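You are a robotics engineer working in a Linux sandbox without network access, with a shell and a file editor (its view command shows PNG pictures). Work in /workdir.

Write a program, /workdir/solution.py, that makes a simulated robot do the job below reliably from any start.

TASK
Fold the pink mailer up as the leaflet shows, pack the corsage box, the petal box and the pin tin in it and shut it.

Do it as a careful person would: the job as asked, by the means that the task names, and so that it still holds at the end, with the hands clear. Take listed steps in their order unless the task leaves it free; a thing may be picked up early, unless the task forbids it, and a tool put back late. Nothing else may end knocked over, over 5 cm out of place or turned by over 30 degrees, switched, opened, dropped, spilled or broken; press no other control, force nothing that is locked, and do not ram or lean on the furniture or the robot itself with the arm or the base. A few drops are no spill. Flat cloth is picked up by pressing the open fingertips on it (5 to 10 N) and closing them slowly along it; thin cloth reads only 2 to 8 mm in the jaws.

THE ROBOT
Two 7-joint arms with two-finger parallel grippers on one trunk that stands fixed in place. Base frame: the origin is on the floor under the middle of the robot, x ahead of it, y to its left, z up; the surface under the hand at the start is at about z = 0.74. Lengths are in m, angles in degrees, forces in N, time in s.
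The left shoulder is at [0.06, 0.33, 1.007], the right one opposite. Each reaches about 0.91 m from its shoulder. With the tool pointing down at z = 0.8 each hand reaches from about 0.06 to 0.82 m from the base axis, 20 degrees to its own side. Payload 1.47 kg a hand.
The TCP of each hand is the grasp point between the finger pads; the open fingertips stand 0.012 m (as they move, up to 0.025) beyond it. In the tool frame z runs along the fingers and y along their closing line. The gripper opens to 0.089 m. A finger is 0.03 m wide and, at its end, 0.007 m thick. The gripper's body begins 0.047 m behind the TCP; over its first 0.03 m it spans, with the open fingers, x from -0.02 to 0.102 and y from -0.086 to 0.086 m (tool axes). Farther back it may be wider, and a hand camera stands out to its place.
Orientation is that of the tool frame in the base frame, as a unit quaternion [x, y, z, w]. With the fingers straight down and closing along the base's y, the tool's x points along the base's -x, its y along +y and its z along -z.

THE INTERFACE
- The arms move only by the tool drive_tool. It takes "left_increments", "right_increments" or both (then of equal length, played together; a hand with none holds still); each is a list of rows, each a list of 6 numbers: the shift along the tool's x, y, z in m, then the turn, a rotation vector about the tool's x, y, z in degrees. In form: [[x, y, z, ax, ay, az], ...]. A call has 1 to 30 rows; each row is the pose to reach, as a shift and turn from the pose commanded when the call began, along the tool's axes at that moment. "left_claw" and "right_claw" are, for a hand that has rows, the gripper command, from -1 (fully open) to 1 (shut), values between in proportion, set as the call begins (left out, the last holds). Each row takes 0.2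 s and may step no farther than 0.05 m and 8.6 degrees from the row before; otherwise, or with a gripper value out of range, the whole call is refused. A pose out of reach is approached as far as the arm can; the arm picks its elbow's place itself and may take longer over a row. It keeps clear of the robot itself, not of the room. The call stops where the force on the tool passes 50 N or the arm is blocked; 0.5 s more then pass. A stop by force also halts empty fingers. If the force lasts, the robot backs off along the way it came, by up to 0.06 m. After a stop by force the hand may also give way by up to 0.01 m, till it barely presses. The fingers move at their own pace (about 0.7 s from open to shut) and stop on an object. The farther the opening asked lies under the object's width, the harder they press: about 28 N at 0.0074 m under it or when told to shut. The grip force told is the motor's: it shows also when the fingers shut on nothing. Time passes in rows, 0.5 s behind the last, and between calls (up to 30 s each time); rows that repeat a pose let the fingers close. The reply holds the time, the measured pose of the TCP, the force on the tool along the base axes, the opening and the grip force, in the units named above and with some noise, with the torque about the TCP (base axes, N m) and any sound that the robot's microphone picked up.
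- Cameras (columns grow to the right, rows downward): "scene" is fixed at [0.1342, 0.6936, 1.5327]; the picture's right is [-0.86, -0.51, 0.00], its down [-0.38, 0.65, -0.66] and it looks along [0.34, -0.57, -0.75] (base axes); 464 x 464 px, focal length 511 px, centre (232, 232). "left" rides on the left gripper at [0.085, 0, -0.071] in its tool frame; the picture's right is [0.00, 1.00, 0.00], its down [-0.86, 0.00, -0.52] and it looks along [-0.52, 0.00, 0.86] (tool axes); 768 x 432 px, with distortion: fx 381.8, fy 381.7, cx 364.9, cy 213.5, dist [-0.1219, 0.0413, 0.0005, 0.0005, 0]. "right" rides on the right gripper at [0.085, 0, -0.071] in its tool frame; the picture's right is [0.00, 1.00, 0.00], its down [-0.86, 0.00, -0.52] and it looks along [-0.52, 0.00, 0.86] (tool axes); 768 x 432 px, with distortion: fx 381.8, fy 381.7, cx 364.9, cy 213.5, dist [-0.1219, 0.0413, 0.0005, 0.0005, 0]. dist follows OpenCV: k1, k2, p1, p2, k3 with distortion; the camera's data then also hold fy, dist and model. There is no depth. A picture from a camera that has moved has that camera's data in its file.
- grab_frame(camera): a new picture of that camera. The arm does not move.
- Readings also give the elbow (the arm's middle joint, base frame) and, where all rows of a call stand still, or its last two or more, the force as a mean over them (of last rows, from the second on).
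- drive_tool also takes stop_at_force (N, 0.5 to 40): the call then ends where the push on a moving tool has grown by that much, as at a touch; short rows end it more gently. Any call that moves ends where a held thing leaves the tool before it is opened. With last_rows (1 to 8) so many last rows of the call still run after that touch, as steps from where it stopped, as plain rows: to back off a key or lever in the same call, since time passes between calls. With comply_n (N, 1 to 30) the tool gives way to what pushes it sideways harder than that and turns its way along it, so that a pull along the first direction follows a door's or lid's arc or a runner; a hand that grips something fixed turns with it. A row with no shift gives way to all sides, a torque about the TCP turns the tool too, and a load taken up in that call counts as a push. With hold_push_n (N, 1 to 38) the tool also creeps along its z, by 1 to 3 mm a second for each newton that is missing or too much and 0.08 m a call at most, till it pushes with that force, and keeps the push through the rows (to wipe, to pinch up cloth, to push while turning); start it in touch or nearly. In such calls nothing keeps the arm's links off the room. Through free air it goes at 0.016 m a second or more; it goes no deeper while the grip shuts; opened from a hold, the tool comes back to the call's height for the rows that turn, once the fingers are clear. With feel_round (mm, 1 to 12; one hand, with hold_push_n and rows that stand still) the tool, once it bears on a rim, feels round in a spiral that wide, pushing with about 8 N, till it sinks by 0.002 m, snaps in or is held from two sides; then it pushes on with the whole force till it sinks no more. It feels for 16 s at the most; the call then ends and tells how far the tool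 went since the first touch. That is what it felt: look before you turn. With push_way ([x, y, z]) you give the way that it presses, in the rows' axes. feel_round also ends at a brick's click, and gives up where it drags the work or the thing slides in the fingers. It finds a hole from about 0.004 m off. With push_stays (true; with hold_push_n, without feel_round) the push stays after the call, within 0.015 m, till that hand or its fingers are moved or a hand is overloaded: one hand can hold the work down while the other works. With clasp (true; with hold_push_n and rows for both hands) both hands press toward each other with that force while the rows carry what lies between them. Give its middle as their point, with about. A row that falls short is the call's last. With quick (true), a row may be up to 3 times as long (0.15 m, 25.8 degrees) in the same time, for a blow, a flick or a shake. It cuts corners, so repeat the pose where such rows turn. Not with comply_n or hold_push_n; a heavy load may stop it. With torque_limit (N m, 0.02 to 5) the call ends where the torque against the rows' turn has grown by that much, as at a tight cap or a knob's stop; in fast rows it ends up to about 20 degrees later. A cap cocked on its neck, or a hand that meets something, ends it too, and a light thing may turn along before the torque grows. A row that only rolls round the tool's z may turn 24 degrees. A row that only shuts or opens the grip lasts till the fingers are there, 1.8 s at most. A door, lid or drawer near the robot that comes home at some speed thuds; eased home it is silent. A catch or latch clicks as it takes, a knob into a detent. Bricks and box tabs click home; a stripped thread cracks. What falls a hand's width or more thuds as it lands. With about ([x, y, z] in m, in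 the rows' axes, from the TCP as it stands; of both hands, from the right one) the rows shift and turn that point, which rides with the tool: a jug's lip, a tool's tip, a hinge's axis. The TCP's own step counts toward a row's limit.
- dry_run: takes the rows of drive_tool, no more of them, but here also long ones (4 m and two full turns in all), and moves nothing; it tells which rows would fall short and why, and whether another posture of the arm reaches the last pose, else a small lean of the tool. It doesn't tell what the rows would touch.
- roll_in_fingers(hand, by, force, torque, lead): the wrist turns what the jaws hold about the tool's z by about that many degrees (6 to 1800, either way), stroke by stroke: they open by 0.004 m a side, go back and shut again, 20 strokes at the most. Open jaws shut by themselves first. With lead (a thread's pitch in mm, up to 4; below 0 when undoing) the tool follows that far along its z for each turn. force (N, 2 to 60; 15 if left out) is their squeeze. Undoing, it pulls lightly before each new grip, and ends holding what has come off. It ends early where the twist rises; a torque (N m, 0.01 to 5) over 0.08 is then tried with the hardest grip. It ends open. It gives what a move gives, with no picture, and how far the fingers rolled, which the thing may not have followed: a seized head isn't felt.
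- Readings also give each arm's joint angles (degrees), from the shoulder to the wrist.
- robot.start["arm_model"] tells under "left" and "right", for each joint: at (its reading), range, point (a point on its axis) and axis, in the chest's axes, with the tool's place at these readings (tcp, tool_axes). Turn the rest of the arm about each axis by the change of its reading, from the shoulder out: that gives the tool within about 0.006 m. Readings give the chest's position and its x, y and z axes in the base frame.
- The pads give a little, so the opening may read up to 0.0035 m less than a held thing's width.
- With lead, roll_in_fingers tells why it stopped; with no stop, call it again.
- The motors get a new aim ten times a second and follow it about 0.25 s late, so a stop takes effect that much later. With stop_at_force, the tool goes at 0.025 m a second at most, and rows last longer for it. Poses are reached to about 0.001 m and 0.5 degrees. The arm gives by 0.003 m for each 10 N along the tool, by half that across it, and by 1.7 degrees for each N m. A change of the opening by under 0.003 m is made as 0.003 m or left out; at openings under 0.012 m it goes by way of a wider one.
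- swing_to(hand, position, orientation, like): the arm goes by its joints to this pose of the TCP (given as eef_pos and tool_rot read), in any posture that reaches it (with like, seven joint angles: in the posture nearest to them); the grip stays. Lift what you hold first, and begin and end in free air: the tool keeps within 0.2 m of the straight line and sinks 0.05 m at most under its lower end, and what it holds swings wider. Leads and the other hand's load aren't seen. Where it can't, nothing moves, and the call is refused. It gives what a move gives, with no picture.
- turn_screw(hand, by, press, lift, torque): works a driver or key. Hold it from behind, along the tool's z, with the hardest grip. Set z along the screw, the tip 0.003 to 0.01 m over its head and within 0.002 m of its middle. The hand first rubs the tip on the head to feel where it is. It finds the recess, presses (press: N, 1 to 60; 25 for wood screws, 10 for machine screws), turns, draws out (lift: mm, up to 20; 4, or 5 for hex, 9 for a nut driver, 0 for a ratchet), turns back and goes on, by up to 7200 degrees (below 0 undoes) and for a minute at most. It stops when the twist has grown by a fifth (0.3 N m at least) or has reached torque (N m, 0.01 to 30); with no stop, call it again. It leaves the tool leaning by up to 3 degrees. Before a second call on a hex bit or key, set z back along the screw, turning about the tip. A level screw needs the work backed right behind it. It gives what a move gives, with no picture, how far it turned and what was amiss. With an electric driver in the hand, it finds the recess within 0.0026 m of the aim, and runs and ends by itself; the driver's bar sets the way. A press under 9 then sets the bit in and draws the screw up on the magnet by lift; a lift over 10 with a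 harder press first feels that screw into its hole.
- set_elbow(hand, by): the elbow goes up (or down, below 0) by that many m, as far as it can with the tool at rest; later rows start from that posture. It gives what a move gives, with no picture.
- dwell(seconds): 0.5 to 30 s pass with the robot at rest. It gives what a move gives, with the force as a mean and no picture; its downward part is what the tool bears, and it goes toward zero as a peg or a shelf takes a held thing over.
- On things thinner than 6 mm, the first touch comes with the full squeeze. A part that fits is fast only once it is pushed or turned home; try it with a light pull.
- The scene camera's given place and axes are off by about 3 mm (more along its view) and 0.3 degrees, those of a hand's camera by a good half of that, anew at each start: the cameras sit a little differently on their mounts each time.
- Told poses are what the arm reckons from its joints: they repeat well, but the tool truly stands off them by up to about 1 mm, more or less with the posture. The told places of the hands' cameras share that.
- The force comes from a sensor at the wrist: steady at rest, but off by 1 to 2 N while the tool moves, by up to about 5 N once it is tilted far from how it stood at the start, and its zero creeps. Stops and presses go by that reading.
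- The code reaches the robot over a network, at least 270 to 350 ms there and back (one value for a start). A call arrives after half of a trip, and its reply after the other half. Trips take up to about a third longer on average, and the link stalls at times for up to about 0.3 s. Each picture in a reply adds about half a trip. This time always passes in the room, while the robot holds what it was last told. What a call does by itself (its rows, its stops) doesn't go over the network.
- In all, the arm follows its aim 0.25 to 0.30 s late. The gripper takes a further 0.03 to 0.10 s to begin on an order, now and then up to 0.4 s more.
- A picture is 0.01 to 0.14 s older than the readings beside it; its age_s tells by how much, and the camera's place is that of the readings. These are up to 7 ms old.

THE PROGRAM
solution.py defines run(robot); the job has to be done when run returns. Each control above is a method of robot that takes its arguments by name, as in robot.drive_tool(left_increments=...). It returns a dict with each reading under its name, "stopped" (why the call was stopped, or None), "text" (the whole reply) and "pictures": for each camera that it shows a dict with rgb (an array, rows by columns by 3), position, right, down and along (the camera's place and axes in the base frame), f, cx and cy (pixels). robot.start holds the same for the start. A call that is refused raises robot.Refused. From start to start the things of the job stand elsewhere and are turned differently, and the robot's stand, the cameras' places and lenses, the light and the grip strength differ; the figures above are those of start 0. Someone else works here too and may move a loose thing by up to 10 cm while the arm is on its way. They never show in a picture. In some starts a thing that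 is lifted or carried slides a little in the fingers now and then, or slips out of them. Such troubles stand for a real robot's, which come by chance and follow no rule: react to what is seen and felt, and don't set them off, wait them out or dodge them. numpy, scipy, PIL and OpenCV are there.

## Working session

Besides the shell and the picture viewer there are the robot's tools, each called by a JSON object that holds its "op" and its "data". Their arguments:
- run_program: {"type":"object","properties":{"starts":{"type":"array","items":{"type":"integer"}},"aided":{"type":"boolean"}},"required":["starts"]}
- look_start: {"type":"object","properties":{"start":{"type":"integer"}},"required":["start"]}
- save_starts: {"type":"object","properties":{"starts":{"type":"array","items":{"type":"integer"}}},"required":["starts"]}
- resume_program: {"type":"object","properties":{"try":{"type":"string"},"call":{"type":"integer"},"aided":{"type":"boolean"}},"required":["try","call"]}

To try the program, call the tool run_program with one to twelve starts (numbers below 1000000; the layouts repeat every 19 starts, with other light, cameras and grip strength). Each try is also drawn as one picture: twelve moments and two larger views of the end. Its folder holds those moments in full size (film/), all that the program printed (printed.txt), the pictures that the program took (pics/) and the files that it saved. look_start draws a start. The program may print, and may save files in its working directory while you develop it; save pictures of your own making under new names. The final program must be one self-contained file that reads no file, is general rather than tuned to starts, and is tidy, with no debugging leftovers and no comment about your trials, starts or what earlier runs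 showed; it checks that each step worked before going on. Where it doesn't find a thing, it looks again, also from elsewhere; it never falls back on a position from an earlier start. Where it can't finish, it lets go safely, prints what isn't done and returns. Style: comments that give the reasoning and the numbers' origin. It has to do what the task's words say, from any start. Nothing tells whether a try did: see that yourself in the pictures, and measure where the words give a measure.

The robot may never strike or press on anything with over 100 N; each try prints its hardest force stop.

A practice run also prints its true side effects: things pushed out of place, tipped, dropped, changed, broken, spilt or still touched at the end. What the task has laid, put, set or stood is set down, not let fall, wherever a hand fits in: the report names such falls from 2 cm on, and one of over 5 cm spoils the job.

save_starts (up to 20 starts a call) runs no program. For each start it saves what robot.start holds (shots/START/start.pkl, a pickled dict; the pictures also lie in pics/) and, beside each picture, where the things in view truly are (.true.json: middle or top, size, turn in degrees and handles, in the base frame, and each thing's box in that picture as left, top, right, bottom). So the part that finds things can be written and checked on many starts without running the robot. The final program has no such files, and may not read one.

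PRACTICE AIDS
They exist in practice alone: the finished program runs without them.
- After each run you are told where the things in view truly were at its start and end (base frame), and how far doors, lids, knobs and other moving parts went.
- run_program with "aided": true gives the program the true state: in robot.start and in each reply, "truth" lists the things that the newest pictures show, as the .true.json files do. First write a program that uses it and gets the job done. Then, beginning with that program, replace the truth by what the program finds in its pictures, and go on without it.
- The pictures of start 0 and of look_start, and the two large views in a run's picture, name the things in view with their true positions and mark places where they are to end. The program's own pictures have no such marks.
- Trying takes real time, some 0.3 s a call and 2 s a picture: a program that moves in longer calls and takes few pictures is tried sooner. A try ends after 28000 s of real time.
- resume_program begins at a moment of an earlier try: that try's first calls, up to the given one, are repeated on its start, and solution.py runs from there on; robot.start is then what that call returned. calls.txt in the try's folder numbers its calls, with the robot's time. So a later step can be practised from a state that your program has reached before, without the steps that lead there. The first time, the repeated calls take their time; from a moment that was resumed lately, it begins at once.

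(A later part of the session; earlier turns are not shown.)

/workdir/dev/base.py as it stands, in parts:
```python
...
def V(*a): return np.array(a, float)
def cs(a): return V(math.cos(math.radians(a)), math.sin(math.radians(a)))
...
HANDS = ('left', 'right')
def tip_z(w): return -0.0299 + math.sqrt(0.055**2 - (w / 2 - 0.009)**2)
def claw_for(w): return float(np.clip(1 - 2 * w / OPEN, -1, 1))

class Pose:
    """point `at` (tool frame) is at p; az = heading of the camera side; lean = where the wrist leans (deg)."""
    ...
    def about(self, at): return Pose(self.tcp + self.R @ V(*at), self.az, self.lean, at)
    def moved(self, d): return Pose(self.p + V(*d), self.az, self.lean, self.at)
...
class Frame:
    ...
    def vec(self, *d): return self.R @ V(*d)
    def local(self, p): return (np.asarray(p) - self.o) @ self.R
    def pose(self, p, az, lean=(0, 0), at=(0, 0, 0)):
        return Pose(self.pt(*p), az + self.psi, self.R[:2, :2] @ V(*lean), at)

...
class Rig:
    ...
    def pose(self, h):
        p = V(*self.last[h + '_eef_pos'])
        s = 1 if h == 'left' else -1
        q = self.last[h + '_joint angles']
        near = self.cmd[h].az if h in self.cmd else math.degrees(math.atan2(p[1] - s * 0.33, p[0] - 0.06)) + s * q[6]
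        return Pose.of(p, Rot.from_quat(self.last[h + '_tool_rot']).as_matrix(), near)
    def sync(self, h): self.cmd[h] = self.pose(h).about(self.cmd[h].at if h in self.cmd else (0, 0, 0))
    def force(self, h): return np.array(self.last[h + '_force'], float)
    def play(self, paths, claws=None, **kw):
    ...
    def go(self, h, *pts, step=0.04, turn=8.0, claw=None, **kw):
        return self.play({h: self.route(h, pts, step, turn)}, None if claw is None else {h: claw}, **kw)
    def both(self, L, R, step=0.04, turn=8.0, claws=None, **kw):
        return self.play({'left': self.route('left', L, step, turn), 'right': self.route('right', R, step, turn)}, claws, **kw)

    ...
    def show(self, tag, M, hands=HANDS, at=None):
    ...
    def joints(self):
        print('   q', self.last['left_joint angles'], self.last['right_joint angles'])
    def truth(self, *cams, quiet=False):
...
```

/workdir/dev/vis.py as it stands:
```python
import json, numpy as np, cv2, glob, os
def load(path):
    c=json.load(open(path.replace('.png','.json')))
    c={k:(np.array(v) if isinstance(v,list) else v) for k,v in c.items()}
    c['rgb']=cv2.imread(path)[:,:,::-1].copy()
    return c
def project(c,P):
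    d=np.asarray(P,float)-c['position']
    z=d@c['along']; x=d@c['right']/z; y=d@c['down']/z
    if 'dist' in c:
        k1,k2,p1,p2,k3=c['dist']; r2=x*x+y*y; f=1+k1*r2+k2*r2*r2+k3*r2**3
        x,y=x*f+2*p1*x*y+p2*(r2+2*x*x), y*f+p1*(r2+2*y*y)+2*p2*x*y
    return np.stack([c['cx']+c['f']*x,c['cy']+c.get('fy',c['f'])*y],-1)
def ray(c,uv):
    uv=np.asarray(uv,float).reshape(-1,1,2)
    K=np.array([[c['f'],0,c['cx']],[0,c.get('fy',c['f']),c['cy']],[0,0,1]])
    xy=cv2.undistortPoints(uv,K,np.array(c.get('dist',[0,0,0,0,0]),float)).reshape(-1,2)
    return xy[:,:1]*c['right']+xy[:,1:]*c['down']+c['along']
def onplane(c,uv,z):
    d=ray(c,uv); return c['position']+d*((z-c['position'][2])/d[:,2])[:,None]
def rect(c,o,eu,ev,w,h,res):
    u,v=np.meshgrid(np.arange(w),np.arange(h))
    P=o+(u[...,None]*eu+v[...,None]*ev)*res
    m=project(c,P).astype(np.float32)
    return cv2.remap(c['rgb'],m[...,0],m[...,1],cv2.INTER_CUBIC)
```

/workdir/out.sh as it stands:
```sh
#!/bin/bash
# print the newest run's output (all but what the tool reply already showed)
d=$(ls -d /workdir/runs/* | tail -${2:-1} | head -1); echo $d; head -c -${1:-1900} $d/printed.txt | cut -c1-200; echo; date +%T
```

```bash
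cd /workdir; ./out.sh
```

```text
/workdir/runs/007_start0
   T ([0.419, 0.2, 0.741], -79.0, 0) 
   q [14.1, -14.2, 5.4, 138.1, 1.7, 55.9, 18.4] [-52.4, -35.5, 49.8, 131.3, 70.0, 90.5, 68.0]
   T ([0.419, 0.2, 0.741], -79.0, 0) 
   T ([0.419, 0.2, 0.741], -79.0, 0) 
   q [0.0, 24.1, 10.3, 120.6, 21.8, 53.5, 94.6] [-54.9, -56.3, 108.7, 111.4, 59.9, 57.5, 106.9]
touch      t=24.1 | l p=[ 44.9 -30.3   7.6] e=[0. 0. 0.] F=[-1.3  0.7  1.7] w=0.0 | 
touch      t=27.4 | r p=[-132.9  -30.2    0.7] e=[0. 0. 0.] F=[-0.1 -0.5  0.3] w=29.9 | 
press      t=30.4 | l p=[ 45.  -30.3   6.2] e=[ 0.1 -0.  -1.4] F=[-9.5  4.3 25.4] w=0.0 | 
   T ([0.419, 0.2, 0.741], -79.0, 0) 
x          t=32.3 | r p=[-128.5  -29.7    0.9] e=[-0.5  0.3  0.4] F=[-0.3  0.4  0.7] w=29.9 | 
x          t=33.5 | l p=[ 45.2 -30.4   6.2] e=[ 0.3 -0.1 -1.4] F=[-9.6  4.3 25.4] w=0.0 | r p=[-125.4  -29.9    0.7] e=[-0.4  0.1  0.2] F=[-0.3 -0.   0.2] w=29.7 | 
x          t=34.7 | l p=[ 45.3 -30.4   6.2] e=[ 0.4 -0.1 -1.4] F=[-9.2  4.4 25.2] w=0.0 | r p=[-123.8  -29.2    1.4] e=[-0.8  0.8  0.9] F=[-1.   0.9  1.7] w=29.9 | 
x          t=35.8 | l p=[ 45.3 -30.5   6.2] e=[ 0.4 -0.2 -1.4] F=[-8.6  4.  24.8] w=0.0 | r p=[-123.   -29.6    1.4] e=[-2.   0.4  0.9] F=[-3.8  0.3  3.8] w=30.4 | 
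x          t=37.0 | l p=[ 45.5 -30.5   6.2] e=[ 0.6 -0.2 -1.4] F=[-8.5  4.  24.7] w=0.0 | r p=[-121.6  -30. 

16:50:31
```

```bash
cd /workdir; ls runs/007_start0/pics/ | grep png; python3 -c "
import sys; sys.path.insert(0,'dev')
from vis import *
from PIL import Image
fs=sorted(glob.glob('runs/007_start0/pics/*_right.png'))[1:]
W=Image.new('RGB',(768*2,432*2))
for i,n in enumerate(fs[:4]):
    W.paste(Image.open(n),(768*(i%2),432*(i//2)))
W.save('/tmp/m.png')
a=Image.open(fs[3]).crop((280,220,460,340)).resize((1080,720),Image.LANCZOS).point(lambda v:min(255,int(255*(v/255)**0.55)))
b=Image.open('runs/002_start0/pics/019_left.png').crop((140,260,260,380)).resize((720,720),Image.LANCZOS).point(lambda v:min(255,int(255*(v/255)**0.55)))
W=Image.new('RGB',(1800,720)); W.paste(a,(0,0)); W.paste(b,(1080,0)); W.save('/tmp/m2.png')
"
```

```text
000_left.png
000_right.png
000_scene.png
006_right.png
008_right.png
011_right.png
019_right.png
038_right.png
040_right.png
```

View /tmp/m.png

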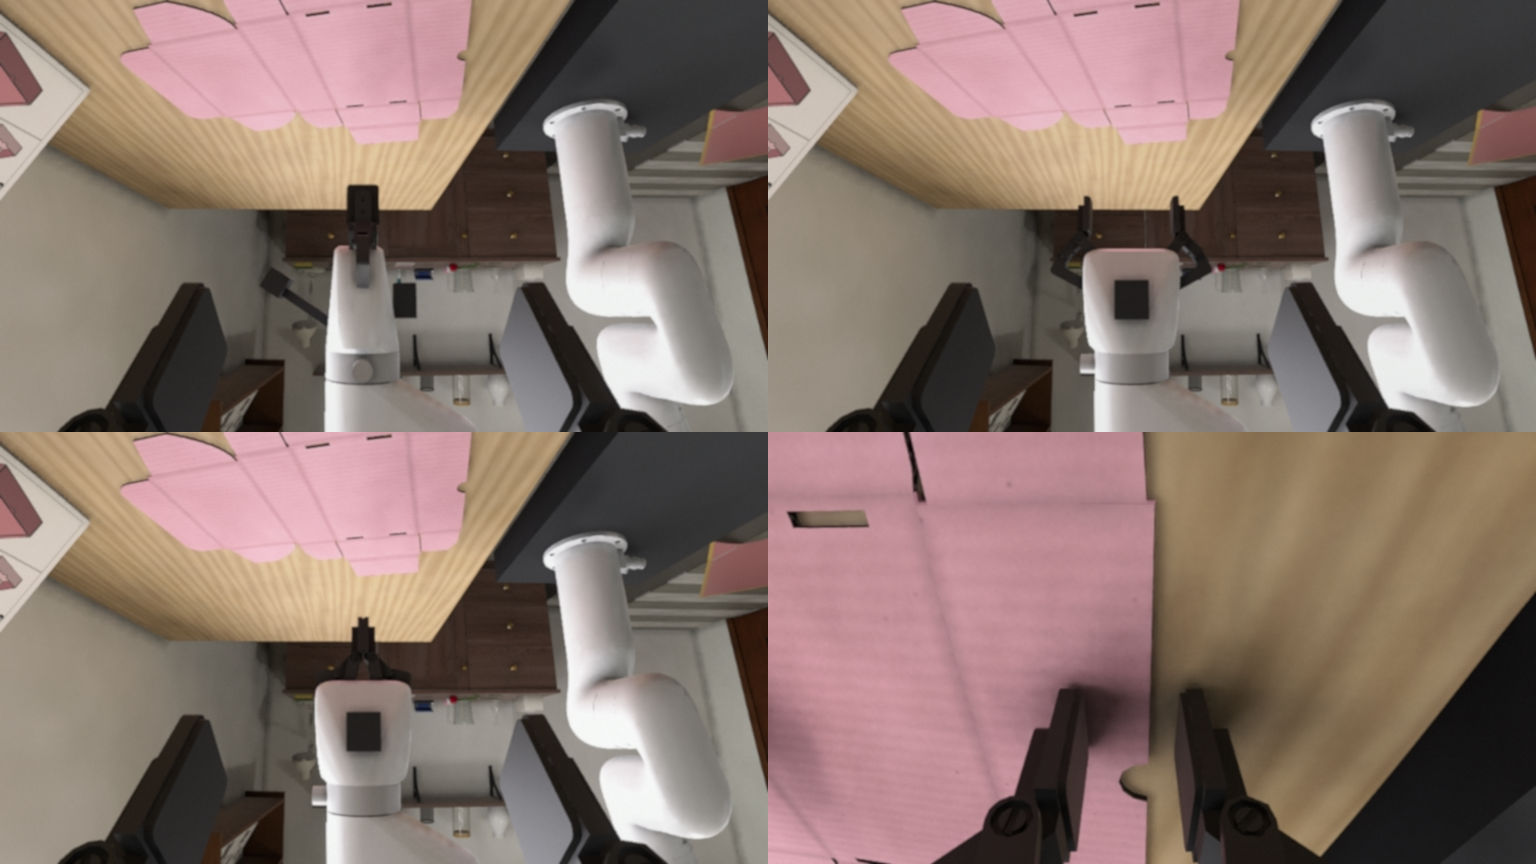

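View /tmp/m2.png

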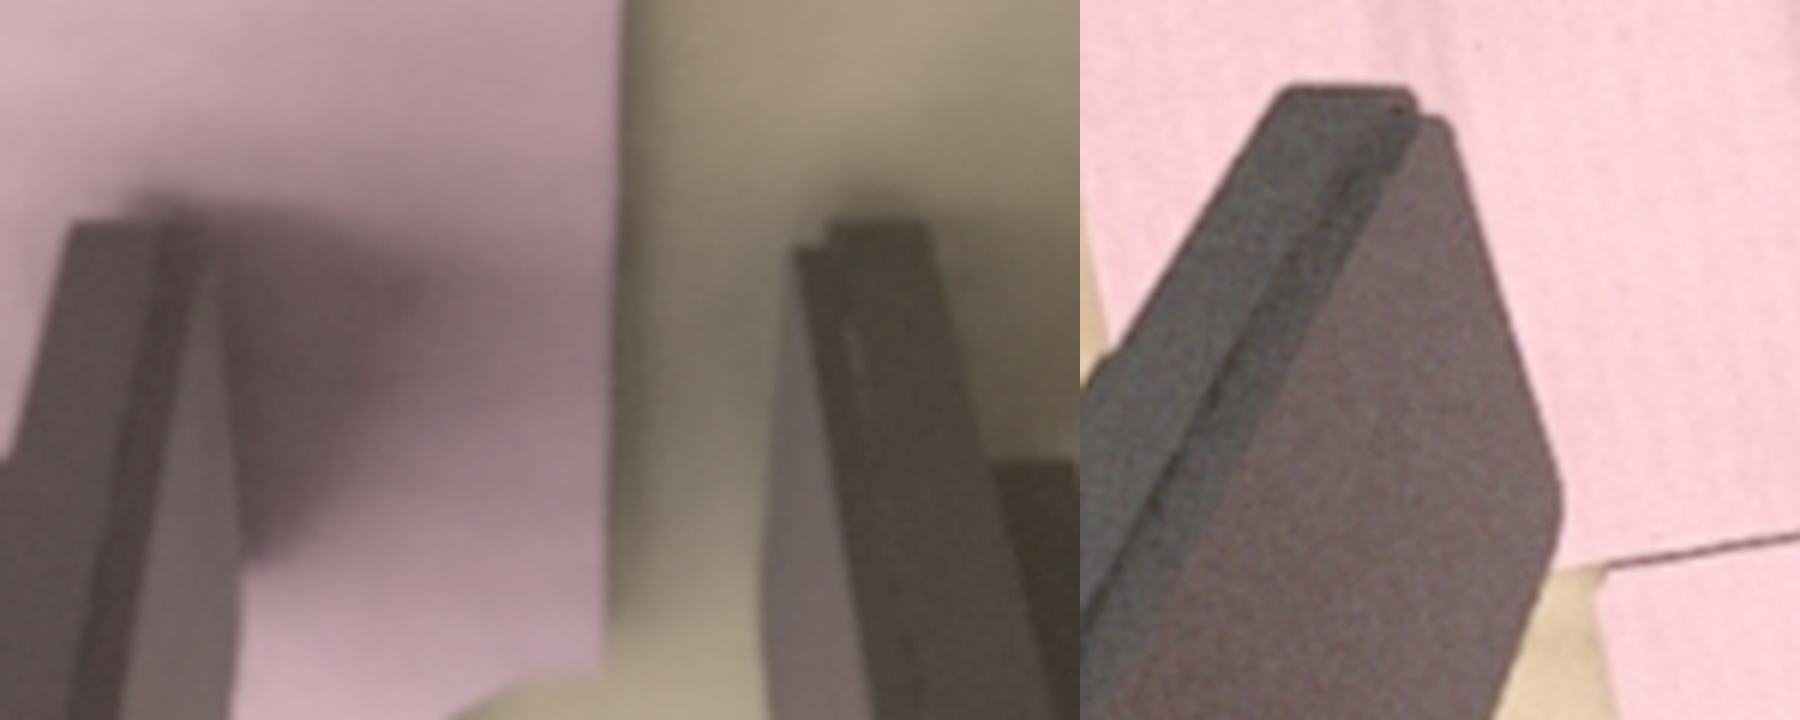

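```bash
cd /workdir; cat > dev/e2.py <<'EOF'
np.set_printoptions(suppress=True, linewidth=200)
def ang(g, n):
    for t in g.last['truth']:
        if t['name'] == 'pink mailer ' + n: return t['now']
def run(robot):
    g = Rig(robot)
    M = Frame(0.4192, 0.2, 10.6)
    TIP = (0, 0, tip_z(0))
    H = lambda z: M.pose((0.045, -0.03, z), 90, (22, 15), TIP)
    Y = -0.03
    w = 0.07
    cfgs = [('side', 1, lambda x, z: M.pose((x, Y, z), 180, (2, 0), (-0.015, 0, tip_z(0)))),
            ('outer0', 1, lambda x, z: M.pose((x, Y, z), 90, (0, 0), (0, 0.007, tip_z(0)))),
            ('outer-4', 1, lambda x, z: M.pose((x, Y, z), 90, (-4, 0), (0, 0.007, tip_z(0)))),
            ]
    g.both([Pose((0.45,0.2,0.95), -90), H(0.1), H(0.012)], [Pose((0.45,-0.15,1.0), 180), cfgs[0][2](-0.16,0.15)], claws={'right': 1, 'left': 1}); g.joints()
    g.go('left', H(-0.005), step=0.003, stop_at_force=4); g.show('touch', M, ['left'])
    way = [float(v) for v in g.cmd['left'].R.T @ V(0,0,-1)]
    g.play({'left': [g.cmd['left']] * 10}, hold_push_n=28, push_stays=True, push_way=way); g.show('press', M, ['left'])
    g.truth('left')
    for name, claw, L in cfgs:
        print('=====', name)
        g.go('right', L(-0.145, 0.04), L(-0.131, 0.008), claw=claw)
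        g.go('right', L(-0.131, -0.005), step=0.0015, stop_at_force=3); g.show('touch', M, ['right'])
        z0 = M.local(g.cmd['right'].p)[2] - 0.001
        for x in np.arange(-0.125, -0.105, 0.002):
            g.go('right', L(x, z0), step=0.002); g.show('x', M, ['right'])
            if (M.R.T @ g.force('right'))[0] < -14 or M.local(g.pose('right').about(g.cmd['right'].at).p)[2] > z0 + 0.003: break
        r = -0.0615 - x
        for t in (3, 6, 9, 14, 20, 30, 45):
            g.go('right', L(-0.0615 - r * cs(t)[0], z0 + r * cs(t)[1]), step=0.002); g.show('up', M, ['right'])
            if np.linalg.norm(g.force('right')) < 0.5: break
        g.go('right', g.cmd['right'].moved(M.vec(-0.04,0,0)), step=0.005); g.show('off', M)
        if ang(g, 'front wall') > 2:
            g.last = robot.dwell(seconds=5); g.show('later', M, [])
            g.go('right', L(-0.145, 0.07), L(-0.10, 0.07), L(-0.11, 0.003), L(-0.11, 0.04), step=0.01); g.show('flat', M, [])
EOF
cat dev/base.py dev/e2.py > solution.py
```

```text
(no output)
```

{"op": "run_program", "data": {"starts": [0], "aided": true}}

```text
start 0: the program ran to its end; ended at 138 s after 68 calls; force stops 1, the hardest at 50 N; side effects: mailer is still touched; picture: runs/008_start0/film.png
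truly, at the start (base frame, m): pink mailer middle [0.419, 0.2, 0.741], turned -79.0 degrees; corsage box middle [0.517, -0.177, 0.756], turned -90.0 degrees; pink mailer inside top [0.423, 0.201, 0.743], turned -79.0 degrees; petal box middle [0.432, -0.177, 0.755], turned -90.0 degrees; pin tin middle [0.347, -0.177, 0.754], turned -90.0 degrees; order board middle [0.432, -0.177, 0.743], turned -90.0 degrees; pink mailer front wall middle [0.328, 0.183, 0.741], turned to 0.0 degrees (shut 90.0, open 0.0); pink mailer back wall middle [0.511, 0.217, 0.741], turned to -0.0 degrees (shut 90.0, open 0.0); pink mailer left outer wall middle [0.394, 0.333, 0.741], turned to 0.0 degrees (shut 90.0, open 0.0); pink mailer left front ear middle [0.306, 0.309, 0.741], turned to -0.0 degrees (shut 90.0, open 0.0); pink mailer right outer wall middle [0.444, 0.067, 0.741], turned to 0.0 degrees (shut 90.0, open 0.0); pink mailer left back ear middle [0.486, 0.342, 0.741], turned to 0.0 degrees (shut 90.0, open 0.0); pink mailer left wall top middle [0.388, 0.367, 0.741], turned to 0.0 degrees (shut 90.0, open 0.0); pink mailer right front ear middle [0.352, 0.058, 0.741], turned to -0.0 degrees (shut 90.0, open 0.0); pink mailer right back ear middle [0.533, 0.092, 0.741], turned to 0.0 degrees (shut 90.0, open 0.0); pink mailer right wall top middle [0.45, 0.033, 0.741], turned to 0.0 degrees (shut 90.0, open 0.0)
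truly, at the end (base frame, m): pink mailer middle [0.442, 0.204, 0.741], turned -79.0 degrees; pink mailer inside top [0.446, 0.204, 0.743], turned -79.0 degrees; pin tin middle [0.347, -0.177, 0.754], turned -90.0 degrees; pink mailer back wall middle [0.534, 0.221, 0.741], turned to 0.0 degrees (shut 90.0, open 0.0); pink mailer front wall middle [0.352, 0.187, 0.747], turned to 10.0 degrees (shut 90.0, open 0.0); pink mailer right back ear middle [0.556, 0.095, 0.742], turned to 0.0 degrees (shut 90.0, open 0.0); pink mailer right outer wall middle [0.467, 0.071, 0.742], turned to 0.0 degrees (shut 90.0, open 0.0); pink mailer right front ear middle [0.376, 0.062, 0.747], turned to -0.0 degrees (shut 90.0, open 0.0); pink mailer lid middle [0.624, 0.238, 0.741], turned to -0.0 degrees (shut 90.0, open 0.0); pink mailer right wall top middle [0.474, 0.037, 0.742], turned to -0.0 degrees (shut 90.0, open 0.0); pink mailer left back ear middle [0.509, 0.346, 0.742], turned to 0.1 degrees (shut 90.0, open 0.0); pink mailer left outer wall middle [0.418, 0.336, 0.742], turned to 0.0 degrees (shut 90.0, open 0.0); pink mailer right lid wing middle [0.646, 0.124, 0.742], turned to 0.0 degrees (shut 90.0, open 0.0); pink mailer left front ear middle [0.329, 0.312, 0.747], turned to -0.0 degrees (shut 90.0, open 0.0); pink mailer right inner wall middle [0.48, 0.003, 0.742], turned to -0.0 degrees (shut 90.0, open 0.0); pink mailer left wall top middle [0.411, 0.371, 0.742], turned to -0.0 degrees (shut 90.0, open 0.0)
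truly, parts that move: pink mailer front wall turns from 90 (shut) to 0 (open) degrees: 0 at the start, 0 to 29.5 on the way, 10 at the end; pink mailer back wall turns from 90 (shut) to 0 (open) degrees: -0 at the start, -0 to 0.4 on the way, 0 at the end; pink mailer left outer wall turns from 90 (shut) to 0 (open) degrees: 0 at the start, 0 to 0.1 on the way, 0 at the end; pink mailer left front ear turns from 90 (shut) to 0 (open) degrees: -0 at the start, -0 to -0 on the way, -0 at the end; pink mailer right outer wall turns from 90 (shut) to 0 (open) degrees: 0 at the start, 0 to 0.7 on the way, 0 at the end; pink mailer left back ear turns from 90 (shut) to 0 (open) degrees: 0 at the start, 0 to 0.1 on the way, 0.1 at the end; pink mailer left wall top turns from 90 (shut) to 0 (open) degrees: 0 at the start, 0 to 0 on the way, -0 at the end; pink mailer right front ear turns from 90 (shut) to 0 (open) degrees: -0 at the start, -0 to -0 on the way, -0 at the end
8 -0.8  0.2] w=0.0 | FW=9.6 ROW=0.7
up         t=85.5 | r p=[-109.6  -30.7   10.7] e=[-7.2 -0.7 -3. ] F=[-9.1  0.2 -0.2] w=0.0 | FW=13.6 ROW=0.7
up         t=87.2 | r p=[-107.4  -30.6   17.4] e=[-8.2 -0.6 -3.2] F=[-10.1   0.5  -0.9] w=0.0 | FW=19.8 ROW=0.7
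up         t=89.4 | r p=[-102.8  -30.7   26.7] e=[-10.5  -0.7  -2.9] F=[-14.2  -2.5   2.4] w=0.0 | FW=29.5 ROW=0.7
stopped: stopped in row 5 (left hand): the force on the tool passed its limit at 50 N (the readings are from after the stop); the commanded pose is now the measured one
off        t=91.3 | l p=[ 55.7 -30.9   7.2] e=[10.7 -0.9 -0.3] F=[-1.2  0.2  2.7] w=0.0 | r p=[-105.3  -32.1   28.4] e=[0. 0. 0.] F=[ 0.1  0.2 -0.5] w=0.0 | FW=10.1 ROW=0.7
later      t=97.1 | FW=10.1 ROW=0.6
flat       t=102.5 | FW=8.1 ROW=0.6
===== outer-4
touch      t=106.3 | r p=[-131.4  -30.2    0.7] e=[0. 0. 0.] F=[0.  0.2 0.5] w=0.0 | FW=8.1 ROW=0.6
x          t=108.1 | r p=[-125.6  -28.7    0.5] e=[-0.6  1.3  0.8] F=[-1.2  0.9  2.2] w=0.0 | FW=8.1 ROW=0.6
x          t=109.4 | r p=[-124.   -29.4    0.4] e=[-1.   0.6  0.8] F=[-2.3  0.3  3.4] w=0.0 | FW=8.1 ROW=0.6
x          t=110.6 | r p=[-121.9  -29.7    0.6] e=[-0.9  0.3  1. ] F=[-2.2 -0.3  4.5] w=0.0 | FW=8.1 ROW=0.6
x          t=112.0 | r p=[-119.7  -29.3    0.6] e=[-0.7  0.7  1. ] F=[-1.8  1.1  3. ] w=0.0 | FW=8.1 ROW=0.6
x          t=113.3 | r p=[-117.9  -29.5    0.5] e=[-0.9  0.5  0.9] F=[-2.2  0.1  3.8] w=0.0 | FW=8.1 ROW=0.6
x          t=114.6 | r p=[-116.4  -29.2    0.5] e=[-1.4  0.8  0.9] F=[-2.9  0.3  4. ] w=0.0 | FW=8.0 ROW=0.5
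x          t=116.0 | r p=[-115.5  -28.9    0.5] e=[-2.5  1.1  0.8] F=[-4.2 -0.6  4.8] w=0.0 | FW=7.8 ROW=0.4
x          t=117.3 | r p=[-114.   -28.8    0.4] e=[-3.   1.2  0.8] F=[-5.3 -0.2  4.9] w=0.0 | FW=7.7
x          t=118.7 | r p=[-112.7  -28.8    0.5] e=[-3.7  1.2  0.9] F=[-5.1  0.   5. ] w=0.0 | FW=7.6
x          t=119.8 | r p=[-109.9  -28.6    0.5] e=[-2.9  1.4  0.9] F=[-5.1  0.   4.4] w=0.0 | FW=7.5
x          t=121.2 | r p=[-108.   -28.5    0.5] e=[-3.   1.5  0.9] F=[-5.  -0.2  4.6] w=0.0 | FW=7.4
up         t=122.5 | r p=[-105.6  -30.4    1.6] e=[-0.6 -0.4 -0.4] F=[-1.9 -0.7  0.4] w=0.0 | FW=8.3
up         t=123.9 | r p=[-104.9  -29.3    4.8] e=[-0.2  0.7  0.6] F=[-0.3  0.1  0.2] w=0.0 | FW=10.0
off        t=126.4 | l p=[ 56.2 -30.8   7.9] e=[11.2 -0.8  0.4] F=[-0.1  0.7  2.3] w=0.0 | r p=[-145.   -29.2    4.3] e=[-0.2  0.8  0.1] F=[-0.4  0.2 -0.1] w=0.0 | FW=10.0
later      t=132.4 | FW=10.0
flat       t=137.9 | FW=10.0
```

```bash
cd /workdir; ./out.sh
```

```text
/workdir/runs/008_start0
   q [20.8, 24.8, -11.8, 119.2, 31.6, 57.7, 87.6] [3.9, 27.7, 71.4, 111.2, -27.4, 63.0, -103.8]
touch      t=11.6 | l p=[ 45.  -30.    7.4] e=[0. 0. 0.] F=[-1.   0.7  1.5] w=0.0 | 
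press      t=14.5 | l p=[ 45.4 -29.9   6.2] e=[ 0.4  0.1 -1.2] F=[-10.6   4.5  29.1] w=0.0 | 
   T ([0.419, 0.2, 0.741], -79.0, 0) 
===== side
touch      t=19.6 | r p=[-132.1  -29.1   -0.3] e=[0. 0. 0.] F=[-0.  -0.1  0.3] w=0.0 | 
x          t=21.3 | r p=[-124.7  -30.4   -0.3] e=[ 0.3 -0.4  1. ] F=[-1.7 -0.2  2.5] w=0.0 | 
x          t=22.7 | r p=[-123.7  -30.6   -0.2] e=[-0.7 -0.6  1.1] F=[-2.3 -0.2  2.9] w=0.0 | 
x          t=23.8 | r p=[-123.6  -30.7   -0.2] e=[-2.6 -0.7  1. ] F=[-4.9 -1.2  4. ] w=0.0 | 
x          t=25.2 | r p=[-123.1  -30.4   -0. ] e=[-4.1 -0.4  1.2] F=[-6.8 -1.1  4.3] w=0.0 | 
x          t=26.6 | r p=[-121.5  -30.    -0.4] e=[-4.5  0.   0.9] F=[-7.9 -1.9  4.4] w=0.0 | 
x          t=27.9 | r p=[-120.8  -29.6   -0.2] e=[-5.8  0.4  1. ] F=[-10.3  -2.3   5. ] w=0.0 | 
x          t=29.3 | r p=[-119.9  -29.4    0. ] e=[-6.9  0.6  1.3] F=[-11.7  -1.9   5.2] w=0.0 | 
x          t=30.6 | r p=[-119.2  -29.    -0.2] e=[-8.2  1.   1.1] F=[-12.9  -2.9   6.2] w=0.0 | 
x          t=32.1 | r p=[-118.7  -28.9   -0.2] e=[-9.7  1.1  1.1] F=[-13.8  -1.8   5.9] w=0.0 | 
x          t=33.2 | r p=[-117.7  -28.7   -0.3] e=[-10.7   1.3   0.9] F=[-15.5  -1.6   6.6] w=0.0 | 
up         t=34.6 | r p=[-116.9  -28.9    0.1] e=[-10.    1.1  -1.1] F=[-13.6  -0.1   2.3] w=0.0 | 
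up         t=36.0 | r p=[-116.4  -29.6    0. ] e=[-9.6  0.4 -3.5] F=[-13.1  -0.5  -0.2] w=0.0 | 
up         t=37.3 | r p=[-116.1  -29.8    2.7] e=[-9.7  0.2 -3.1] F=[-13.3  -0.8  -0.3] w=0.0 | FW=2.6
up         t=38.6 | r p=[-115.5  -30.     6.6] e=[-9.9  0.  -3.1] F=[-13.3  -0.8  -0.8] w=0.0 | FW=6.3
up         t=40.1 | r p=[-114.1  -30.4   10.6] e=[-9.8 -0.4 -3.7] F=[-14.3  -0.5  -1.1] w=0.0 | FW=9.8
up         t=41.9 | r p=[-112.   -30.4   17.9] e=[-11.1  -0.4  -3.6] F=[-15.7  -0.8  -0.8] w=0.0 | BW=0.4 FW=15.6
up         t=44.1 | r p=[-92.7 -30.8  31. ] e=[ 1.  -0.8  0.1] F=[-0.2 -0.2 -0.1] w=0.0 | FW=4.0 ROW=0.7
off        t=46.6 | l p=[ 56.4 -31.    6.3] e=[11.3 -1.  -1.2] F=[ 4.2  1.7 27.8] w=0.0 | r p=[-132.9  -30.7   31.7] e=[ 0.7 -0.7  0.8] F=[ 0.1 -0.1  0.2] w=0.0 | FW=4.0 ROW=0.7
later      t=52.5 | FW=4.0 ROW=0.7
flat       t=57.7 | FW=3.6 ROW=0.7
===== outer0
touch      t=63.8 | r p=[-130.1  -30.    -0.2] e=[0. 0. 0.] F=[-0.2  0.   0.2] w=0.0 | FW=3.6 ROW=0.7
x          t=65.3 | r p=[-125.4  -30.1   -0.1] e=[-0.4 -0.1  1.1] F=[-0.4  0.9  1.9] w=0.0 | FW=3.6 ROW=0.7
x          t=66.7 | r p=[-124.4  -30.4    0.1] e=[-1.4 -0.4  1.3] F=[-2.1  0.2  3.4] w=0.0 | FW=3.6 ROW=0.7
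x          t=67.9 | r p=[-122.5  -30.4    0.1] e=[-1.5 -0.4  1.3] F=[-2.1  0.2  3.7] w=0.0 | FW=3.6 ROW=0.7
x          t=69.2 | r p=[-120.1  -30.6   -0.1] e=[-1.1 -0.6  1.1] F=[-2.2 -0.4  3.6] w=0.0 | FW=3.6 ROW=0.7
x          t=70.5 | r p=[-117.9  -30.7   -0.1] e=[-0.9 -0.7  1.1] F=[-2.4 -0.4  3.9] w=0.0 | FW=3.6 ROW=0.7
x          t=71.9 | r p=[-115.2  -30.6   -0. ] e=[-0.2 -0.6  1.2] F=[-2.2 -0.3  3.9] w=0.0 | FW=3.6 ROW=0.7
x          t=73.2 | r p=[-113.9  -30.6   -0.1] e=[-0.9 -0.6  1.1] F=[-2.   1.2  3.3] w=0.0 | FW=3.6 ROW=0.7
x          t=74.7 | r p=[-111.7  -30.6   -0.2] e=[-0.7 -0.6  1. ] F=[-2.3 -0.2  4.2] w=0.0 | FW=3.6 ROW=0.7
x          t=76.0 | r p=[-111.7  -30.6   -0.2] e=[-2.7 -0.6  1. ] F=[-3.9 -0.3  4.5] w=0.0 | FW=3.6 ROW=0.7
x          t=77.2 | r p=[-111.6  -30.5   -0.2] e=[-4.6 -0.5  0.9] F=[-7.1 -2.8  6.3] w=0.0 | FW=3.6 ROW=0.7
x          t=78.6 | r p=[-111.6  -30.5   -0.3] e=[-6.6 -0.5  0.9] F=[-10.4  -3.8   7.4] w=0.0 | FW=3.6 ROW=0.7
up         t=80.0 | r p=[-111.5  -30.6   -0.3] e=[-6.6 -0.6 -1.4] F=[-9.1 -1.8  3.3] w=0.0 | FW=3.6 ROW=0.7
up         t=81.3 | r p=[-111.5  -30.7    1.2] e=[-6.7 -0.7 -2.2] F=[-8.3 -0.7  0.8] w=0.0 | FW=4.8 ROW=0.7
up         t=82.6 | r p=[-111.4  -30.5    2.9] e=[-6.9 -0.5 -2.7] F=[-9.  -1.3  0.6] w=0.0 | FW=6.4 ROW=0.7
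up         t=84.0 | r p=[-110.8  -30.6    6.4] e=[-7.1 -0.6 -2.9] F=[-8.8 -0.8  0.2] w=0.0 | FW=9.6 ROW=0.7
up         t=85.5 | r p=[-109.6  -30.7   10.7] e=[-7.2 -0.7 -3. ] F=[-9.1  0.2 -0.2] w=0.0 | FW=13.6 ROW=0.7
up         t=87.2 | r p=[-107.4  -30.6   17.4] e=[-8.2 -0.6 -3.2] F=[-10.1   0.5  -0.9] w=0.0 | FW=19.8 ROW=0.7
up         t=89.4 | r p=[-102.8  -30.7   26.7] e=[-10.5  -0.7  -2.9] F=[-14.2  -2.5   2.4] w=0.0 | FW=29.5 ROW=0.7
stopped: stopped in row 5 (left hand): the force on the tool passed its limit at 50 N (the readings are from after the stop); the commanded pose is now the measured one
off        t=91.3 | l p=[ 55.7 -30.9   7.2] e=[10.7 -0.9 -0

16:53:45
```

```bash
cd /workdir; cat > dev/e2.py <<'EOF'
np.set_printoptions(suppress=True, linewidth=200)
def ang(g, n):
    for t in g.last['truth']:
        if t['name'] == 'pink mailer ' + n: return t['now']
def run(robot):
    g = Rig(robot)
    M = Frame(0.4192, 0.2, 10.6)
    TIP = (0, 0, tip_z(0))
    H = lambda z: M.pose((0.04, -0.03, z), 90, (22, 15), TIP)
    Y = -0.03
    L = lambda x, z: M.pose((x, Y, z), 90, (0, 0), (0, 0.007, tip_z(0)))
    g.both([Pose((0.45,0.2,0.95), -90), H(0.1), H(0.012)], [Pose((0.45,-0.15,1.0), 180), L(-0.16,0.15), L(-0.131, 0.008)], claws={'right': 1, 'left': 1}); g.joints()
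    g.go('left', H(-0.005), step=0.003, stop_at_force=4); g.show('touch', M, ['left'])
    g.go('right', L(-0.131, -0.005), step=0.0015, stop_at_force=3); g.show('touch', M, ['right'])
    z0 = M.local(g.cmd['right'].p)[2] - 0.0007
    g.play({'left': [g.cmd['left']] * 8}, hold_push_n=22, push_stays=True); g.show('press', M, ['left'])
    g.truth('left')
    way = [float(v) for v in g.cmd['right'].R.T @ M.vec(1,0,0)]
    x = -0.126
    g.go('right', L(x, z0))
    g.play({'right': [L(x, z0)] * 8 + [L(x + 0.063 * (1 - cs(t)[0]), z0 + 0.063 * cs(t)[1]) for t in np.arange(2, 42, 2)]}, hold_push_n=10, push_way=way); g.show('arc', M)
    print(g.last['text'][-400:])
    g.sync('right')
    g.go('right', g.cmd['right'].moved(M.vec(-0.04,0,0)), step=0.01); g.show('off', M)
    T = g.truth('left'); c = T['pink mailer']['centre']
    M = Frame(c[0], c[1], T['pink mailer']['yaw'] + 90)
    w = 0.04
    def F(th, rho=0.05):
        c, s = cs(th)
        return M.pose((-0.0615 - rho * c - 0.0015 * s, Y, 0.0015 + rho * s - 0.0015 * c), 90, (-np.clip(100 - th, -10, 45), 0), (0, -w/2, tip_z(w)))
    A = M.pose((-0.14, Y, 0.0065), 90, (-45, 0), (0, -w/2, tip_z(w)))
    g.go('right', A.moved((0,0,0.03)), A, claw=claw_for(w)); g.show('A', M, ['right']); g.joints()
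    g.go('right', F(7.5), step=0.005); g.show('in', M, ['right'])
    at = 7.5
    for th in (20, 40, 60, 75, 90, 105, 120, 135):
        g.go('right', *[F(t) for t in np.arange(at + 5, th + 0.1, 5)], F(th), step=0.01); at = th
        g.last = robot.dwell(seconds=1)
        g.show('th%d' % th, M, ['right'])
        if th >= 60:
            g.go('right', *[F(t) for t in np.arange(th - 5, th - 50, -5)], step=0.01); at = th - 45
            g.show('  back', M, ['right'])
    g.truth('left', 'scene')
    g.last = robot.dwell(seconds=10); g.show('later', M, [])
    g.last = robot.dwell(seconds=30); g.show('later', M, [])
EOF
cat dev/base.py dev/e2.py > solution.py
```

```text
(no output)
```

{"op": "run_program", "data": {"starts": [0], "aided": true}}

```text
start 0: the program ran to its end; ended at 129 s after 38 calls; force stops 1, the hardest at 50 N; side effects: mailer is still touched; picture: runs/009_start0/film.png
truly, at the start (base frame, m): pink mailer middle [0.419, 0.2, 0.741], turned -79.0 degrees; corsage box middle [0.517, -0.177, 0.756], turned -90.0 degrees; pink mailer inside top [0.423, 0.201, 0.743], turned -79.0 degrees; petal box middle [0.432, -0.177, 0.755], turned -90.0 degrees; pin tin middle [0.347, -0.177, 0.754], turned -90.0 degrees; order board middle [0.432, -0.177, 0.743], turned -90.0 degrees; pink mailer front wall middle [0.328, 0.183, 0.741], turned to 0.0 degrees (shut 90.0, open 0.0); pink mailer back wall middle [0.511, 0.217, 0.741], turned to -0.0 degrees (shut 90.0, open 0.0); pink mailer left outer wall middle [0.394, 0.333, 0.741], turned to 0.0 degrees (shut 90.0, open 0.0); pink mailer left front ear middle [0.306, 0.309, 0.741], turned to -0.0 degrees (shut 90.0, open 0.0); pink mailer right outer wall middle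 [0.444, 0.067, 0.741], turned to 0.0 degrees (shut 90.0, open 0.0); pink mailer left back ear middle [0.486, 0.342, 0.741], turned to 0.0 degrees (shut 90.0, open 0.0); pink mailer left wall top middle [0.388, 0.367, 0.741], turned to 0.0 degrees (shut 90.0, open 0.0); pink mailer right front ear middle [0.352, 0.058, 0.741], turned to -0.0 degrees (shut 90.0, open 0.0); pink mailer right back ear middle [0.533, 0.092, 0.741], turned to 0.0 degrees (shut 90.0, open 0.0); pink mailer right wall top middle [0.45, 0.033, 0.741], turned to 0.0 degrees (shut 90.0, open 0.0)
truly, at the end (base frame, m): pink mailer middle [0.421, 0.2, 0.741], turned -80.0 degrees; pink mailer inside top [0.425, 0.2, 0.743], turned -80.0 degrees; pin tin middle [0.347, -0.177, 0.754], turned -90.0 degrees; pink mailer back wall middle [0.513, 0.216, 0.741], turned to 0.0 degrees (shut 90.0, open 0.0); pink mailer front wall middle [0.33, 0.183, 0.743], turned to 3.2 degrees (shut 90.0, open 0.0); pink mailer right back ear middle [0.534, 0.09, 0.742], turned to 0.0 degrees (shut 90.0, open 0.0); pink mailer right outer wall middle [0.445, 0.067, 0.742], turned to 0.0 degrees (shut 90.0, open 0.0); pink mailer right front ear middle [0.353, 0.058, 0.743], turned to 0.1 degrees (shut 90.0, open 0.0); pink mailer lid middle [0.603, 0.232, 0.741], turned to -0.0 degrees (shut 90.0, open 0.0); pink mailer right wall top middle [0.451, 0.033, 0.742], turned to -0.0 degrees (shut 90.0, open 0.0); pink mailer left back ear middle [0.489, 0.341, 0.742], turned to 0.0 degrees (shut 90.0, open 0.0); pink mailer right lid wing middle [0.624, 0.119, 0.742], turned to 0.0 degrees (shut 90.0, open 0.0); pink mailer left outer wall middle [0.398, 0.333, 0.742], turned to 0.0 degrees (shut 90.0, open 0.0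); pink mailer left front ear middle [0.309, 0.309, 0.743], turned to 0.0 degrees (shut 90.0, open 0.0); pink mailer right inner wall middle [0.457, -0.001, 0.742], turned to -0.0 degrees (shut 90.0, open 0.0); pink mailer left lid wing middle [0.584, 0.346, 0.742], turned to 0.0 degrees (shut 90.0, open 0.0)
truly, parts that move: pink mailer front wall turns from 90 (shut) to 0 (open) degrees: 0 at the start, 0 to 3.2 on the way, 3.2 at the end; pink mailer back wall turns from 90 (shut) to 0 (open) degrees: -0 at the start, -0 to -0 on the way, 0 at the end; pink mailer left outer wall turns from 90 (shut) to 0 (open) degrees: 0 at the start, 0 to 0.3 on the way, 0 at the end; pink mailer left front ear turns from 90 (shut) to 0 (open) degrees: -0 at the start, -0.1 to -0 on the way, 0 at the end; pink mailer right outer wall turns from 90 (shut) to 0 (open) degrees: 0 at the start, 0 to 0.3 on the way, 0 at the end; pink mailer left back ear turns from 90 (shut) to 0 (open) degrees: 0 at the start, 0 to 0 on the way, 0 at the end; pink mailer left wall top turns from 90 (shut) to 0 (open) degrees: 0 at the start, 0 to 0 on the way, 0 at the end; pink mailer right front ear turns from 90 (shut) to 0 (open) degrees: -0 at the start, -0.1 to 0.1 on the way, 0.1 at the end
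0.01, -0.04, 0.0]
right_opening: 0.0
right_finger_force: 22.6
right_joint angles: [-74.8, -38.6, 130.2, 107.6, 37.5, 51.7, -63.7]
right_elbow: [0.044, -0.1178, 1.215]
right joints allow a turn about the tool's z of: [250.0, -130.0]
chest position: [-0.0003, 0.0001, 1.0069]
chest axes: [[1.0, 0.0, 0.0003], [0.0, 1.0, 0.0], [-0.0003, 0.0, 1.0]]
off        t=26.4 | l p=[ 42.9 -31.7   6.1] e=[ 2.6 -1.3 -1.2] F=[ 1.6  4.5 21.2] w=0.0 | r p=[-138.7  -30.6   39.5] e=[-0.1 -0.8 -0.5] F=[-0.1 -0.2  0.1] w=0.0 | FW=3.1
   T ([0.422, 0.199, 0.741], -80.0, 0) FW=3
A          t=29.8 | r p=[-139.7  -29.9    5.7] e=[ 0.3  0.1 -0.8] F=[ 0.1 -0.5  0.2] w=40.0 | FW=3.1
   q [20.6, 24.6, -10.8, 120.5, 31.8, 55.5, 88.1] [-47.1, -46.3, 120.3, 130.4, -27.7, 11.4, 14.1]
stopped: stopped in row 6 (left hand): the force on the tool passed its limit at 50 N (the readings are from after the stop); the commanded pose is now the measured one
in         t=32.1 | r p=[-119.8  -29.2    6. ] e=[0. 0. 0.] F=[-0.6  0.2  1.7] w=40.0 | 
th20       t=35.7 | r p=[-109.4  -29.8   17. ] e=[-0.4  0.2 -0.2] F=[-0.3 -0.   0. ] w=40.0 | FW=3.0
th40       t=39.6 | r p=[-100.1  -30.    32.4] e=[ 0.7 -0.  -0.1] F=[-0.  -0.2  0. ] w=40.0 | FW=3.0
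th60       t=43.5 | r p=[-87.5 -30.2  43.6] e=[ 0.3 -0.2 -0.5] F=[-0.  -0.1  0.1] w=40.0 | FW=3.0
  back     t=46.2 | r p=[-110.1  -29.7   13. ] e=[0.1 0.3 0. ] F=[-0.2 -0.1  0.2] w=40.0 | FW=3.0
th75       t=51.6 | r p=[-75.6 -30.3  49.3] e=[ 0.3 -0.3 -0.1] F=[-0.4 -0.  -0.1] w=40.0 | FW=3.0
  back     t=54.4 | r p=[-104.9  -29.8   24.9] e=[ 0.7  0.2 -0.3] F=[-0.  -0.2  0.1] w=40.0 | FW=3.0
th90       t=59.9 | r p=[-62.9 -30.2  51.8] e=[ 0.1 -0.2  0.3] F=[-0.  -0.2  0. ] w=40.0 | FW=3.0
  back     t=62.6 | r p=[-97.6 -30.3  35.5] e=[ 0.3 -0.3 -0.3] F=[0.  0.2 0.2] w=40.0 | FW=3.0
th105      t=67.9 | r p=[-49.6 -30.1  50.5] e=[ 0.4 -0.1  0.3] F=[-1.9 -2.4  2.3] w=40.0 | FW=3.1
  back     t=70.7 | r p=[-87.3 -30.9  44.3] e=[ 0.5 -0.9  0.2] F=[0.  0.1 0.2] w=40.0 | FW=3.1
th120      t=75.6 | r p=[-47.8 -31.1  49. ] e=[-10.   -1.1   3.4] F=[-1.2 -2.7  1.1] w=39.6 | FW=3.1
  back     t=78.5 | r p=[-86.8 -29.5  51.1] e=[-10.9   0.5   1.7] F=[-0.3  0.1  0. ] w=40.0 | FW=3.1
th135      t=83.6 | r p=[-46.1 -31.1  48.2] e=[-18.9  -1.1  10.2] F=[-2.7 -3.3  2.4] w=39.6 | FW=3.1
  back     t=86.3 | r p=[-82.5 -30.3  60.7] e=[-19.5  -0.3   9.2] F=[-0.1  0.1 -0.1] w=40.0 | FW=3.1
   T ([0.421, 0.2, 0.741], -80.0, 0) FW=3
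later      t=98.3 | FW=3.1
later      t=129.1 | FW=3.2
```

```bash
cd /workdir; ./out.sh
```

```text
/workdir/runs/009_start0
   q [18.7, 23.9, -9.2, 120.5, 30.7, 56.7, 88.7] [-72.1, -38.6, 132.8, 113.0, 39.7, 45.9, -63.0]
touch      t=11.4 | l p=[ 40.3 -30.4   7.3] e=[0. 0. 0.] F=[-1.4  0.8  1.7] w=0.0 | 
touch      t=13.8 | r p=[-130.3  -30.6    0.1] e=[0. 0. 0.] F=[-0.1 -0.2  0.4] w=0.0 | 
press      t=16.3 | l p=[ 40.5 -30.3   6.1] e=[ 0.2  0.1 -1.3] F=[-3.1  7.6 24.2] w=0.0 | 
   T ([0.419, 0.2, 0.741], -79.0, 0) 
arc        t=24.7 | l p=[ 42.9 -31.6   6.1] e=[ 2.6 -1.2 -1.2] F=[ 1.3  4.9 21.6] w=0.0 | r p=[-98.6 -29.8  39.9] e=[12.7  0.2  0. ] F=[-0.2  0.   0.1] w=0.0 | FW=3.1
1, -0.001]
right_force: [-0.2, 0.0, 0.1]
right_torque: [0.01, -0.04, 0.0]
right_opening: 0.0
right_finger_force: 22.6
right_joint angles: [-74.8, -38.6, 130.2, 107.6, 37.5, 51.7, -63.7]
right_elbow: [0.044, -0.1178, 1.215]
right joints allow a turn about the tool's z of: [250.0, -130.0]
chest position: [-0.0003, 0.0001, 1.0069]
chest axes: [[1.0, 0.0, 0.0003], [0.0, 1.0, 0.0], [-0.0003, 0.0, 1.0]]
off        t=26.4 | l p=[ 42.9 -31.7   6.1] e=[ 2.6 -1.3 -1.2] F=[ 1.6  4.5 21.2] w=0.0 | r p=[-138.7  -30.6   39.5] e=[-0.1 -0.8 -0.5] F=[-0.1 -0.2  0.1] w=0.0 | FW=3.1
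   T ([0.422, 0.199, 0.741], -80.0, 0) FW=3
A          t=29.8 | r p=[-139.7  -29.9   

16:56:00
```

```bash
cd /workdir; cat > dev/e2.py <<'EOF'
np.set_printoptions(suppress=True, linewidth=200)
def ang(g, n):
    for t in g.last['truth']:
        if t['name'] == 'pink mailer ' + n: return t['now']
def run(robot):
    g = Rig(robot)
    M = Frame(0.4192, 0.2, 10.6)
    for h in HANDS:
        try:
            g.last = robot.set_elbow(hand=h, by=0.2); print(g.last['text'][-150:].split('\n')[-1], g.last[h + '_elbow'])
        except robot.Refused as e: print(e)
    g.joints()
    wh = 0.01
    TIP = (0, 0, tip_z(wh))
    H = lambda z: M.pose((0.045, -0.03, z), 90, (28, 15), TIP)
    Y = -0.03
    L = lambda x, z: M.pose((x, Y, z), 90, (0, 0), (0, 0.007, tip_z(0)))
    g.both([Pose((0.45,0.2,0.95), -90), H(0.1), H(0.02)], [Pose((0.45,-0.15,1.0), 180), L(-0.16,0.15), L(-0.131, 0.008)], claws={'right': 1, 'left': claw_for(wh)}); g.joints()
    print(g.last['left_elbow'], g.last['right_elbow'])
    g.go('left', H(-0.005), step=0.003, stop_at_force=4); g.show('touch', M, ['left'])
    g.go('right', L(-0.131, -0.005), step=0.0015, stop_at_force=3); g.show('touch', M, ['right'])
    z0 = M.local(g.cmd['right'].p)[2] - 0.0007
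    g.play({'left': [g.cmd['left']] * 8}, hold_push_n=18, push_stays=True); g.show('press', M, ['left'])
    g.truth('left')
    for x in np.arange(-0.120, -0.10, 0.002):
        g.go('right', L(x, z0), step=0.003); g.show('x', M, ['right'])
        if (M.R.T @ g.force('right'))[0] < -10: break
    x += 0.001
    for t in (5, 10, 15, 20, 25, 30, 35, 40):
        g.go('right', L(x + 0.061 * (1 - cs(t)[0]), z0 + 0.063 * cs(t)[1]), step=0.003); g.show('up', M, ['right'])
    g.last = robot.dwell(seconds=3); g.show('dwell', M)
    g.sync('right')
    g.go('right', g.cmd['right'].moved(M.vec(-0.04,0,0)), step=0.01); g.show('off', M)
    T = g.truth('left'); c = T['pink mailer']['centre']
    if ang(g, 'front wall') < 7: return
    M = Frame(c[0], c[1], T['pink mailer']['yaw'] + 90)
    w = 0.03
    def F(th, rho=0.05):
        c, s = cs(th)
        return M.pose((-0.0615 - rho * c - 0.0015 * s, Y, 0.0015 + rho * s - 0.0015 * c), 90, (-np.clip(110 - th, 10, 45), 0), (0, -w/2, tip_z(w)))
    A = M.pose((-0.14, Y, 0.0065), 90, (-45, 0), (0, -w/2, tip_z(w)))
    g.go('right', A.moved((0,0,0.03)), A, claw=claw_for(w)); g.show('A', M, ['right']); g.joints()
    g.go('right', F(7.5), step=0.005); g.show('in', M, ['right'])
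    at = 7.5
    for th in (20, 40, 60, 75, 90, 105, 120, 135):
        g.go('right', *[F(t) for t in np.arange(at + 5, th + 0.1, 5)], F(th), step=0.01); at = th
        g.show('th%d' % th, M, ['right'])
        if th >= 60:
            g.go('right', *[F(t) for t in np.arange(th - 8, th - 57, -8)], step=0.01); at = th - 56
            g.show('  back', M, ['right'])
    g.truth('left', 'scene')
    g.last = robot.dwell(seconds=10); g.show('later', M, [])
EOF
cat dev/base.py dev/e2.py > solution.py
```

```text
(no output)
```

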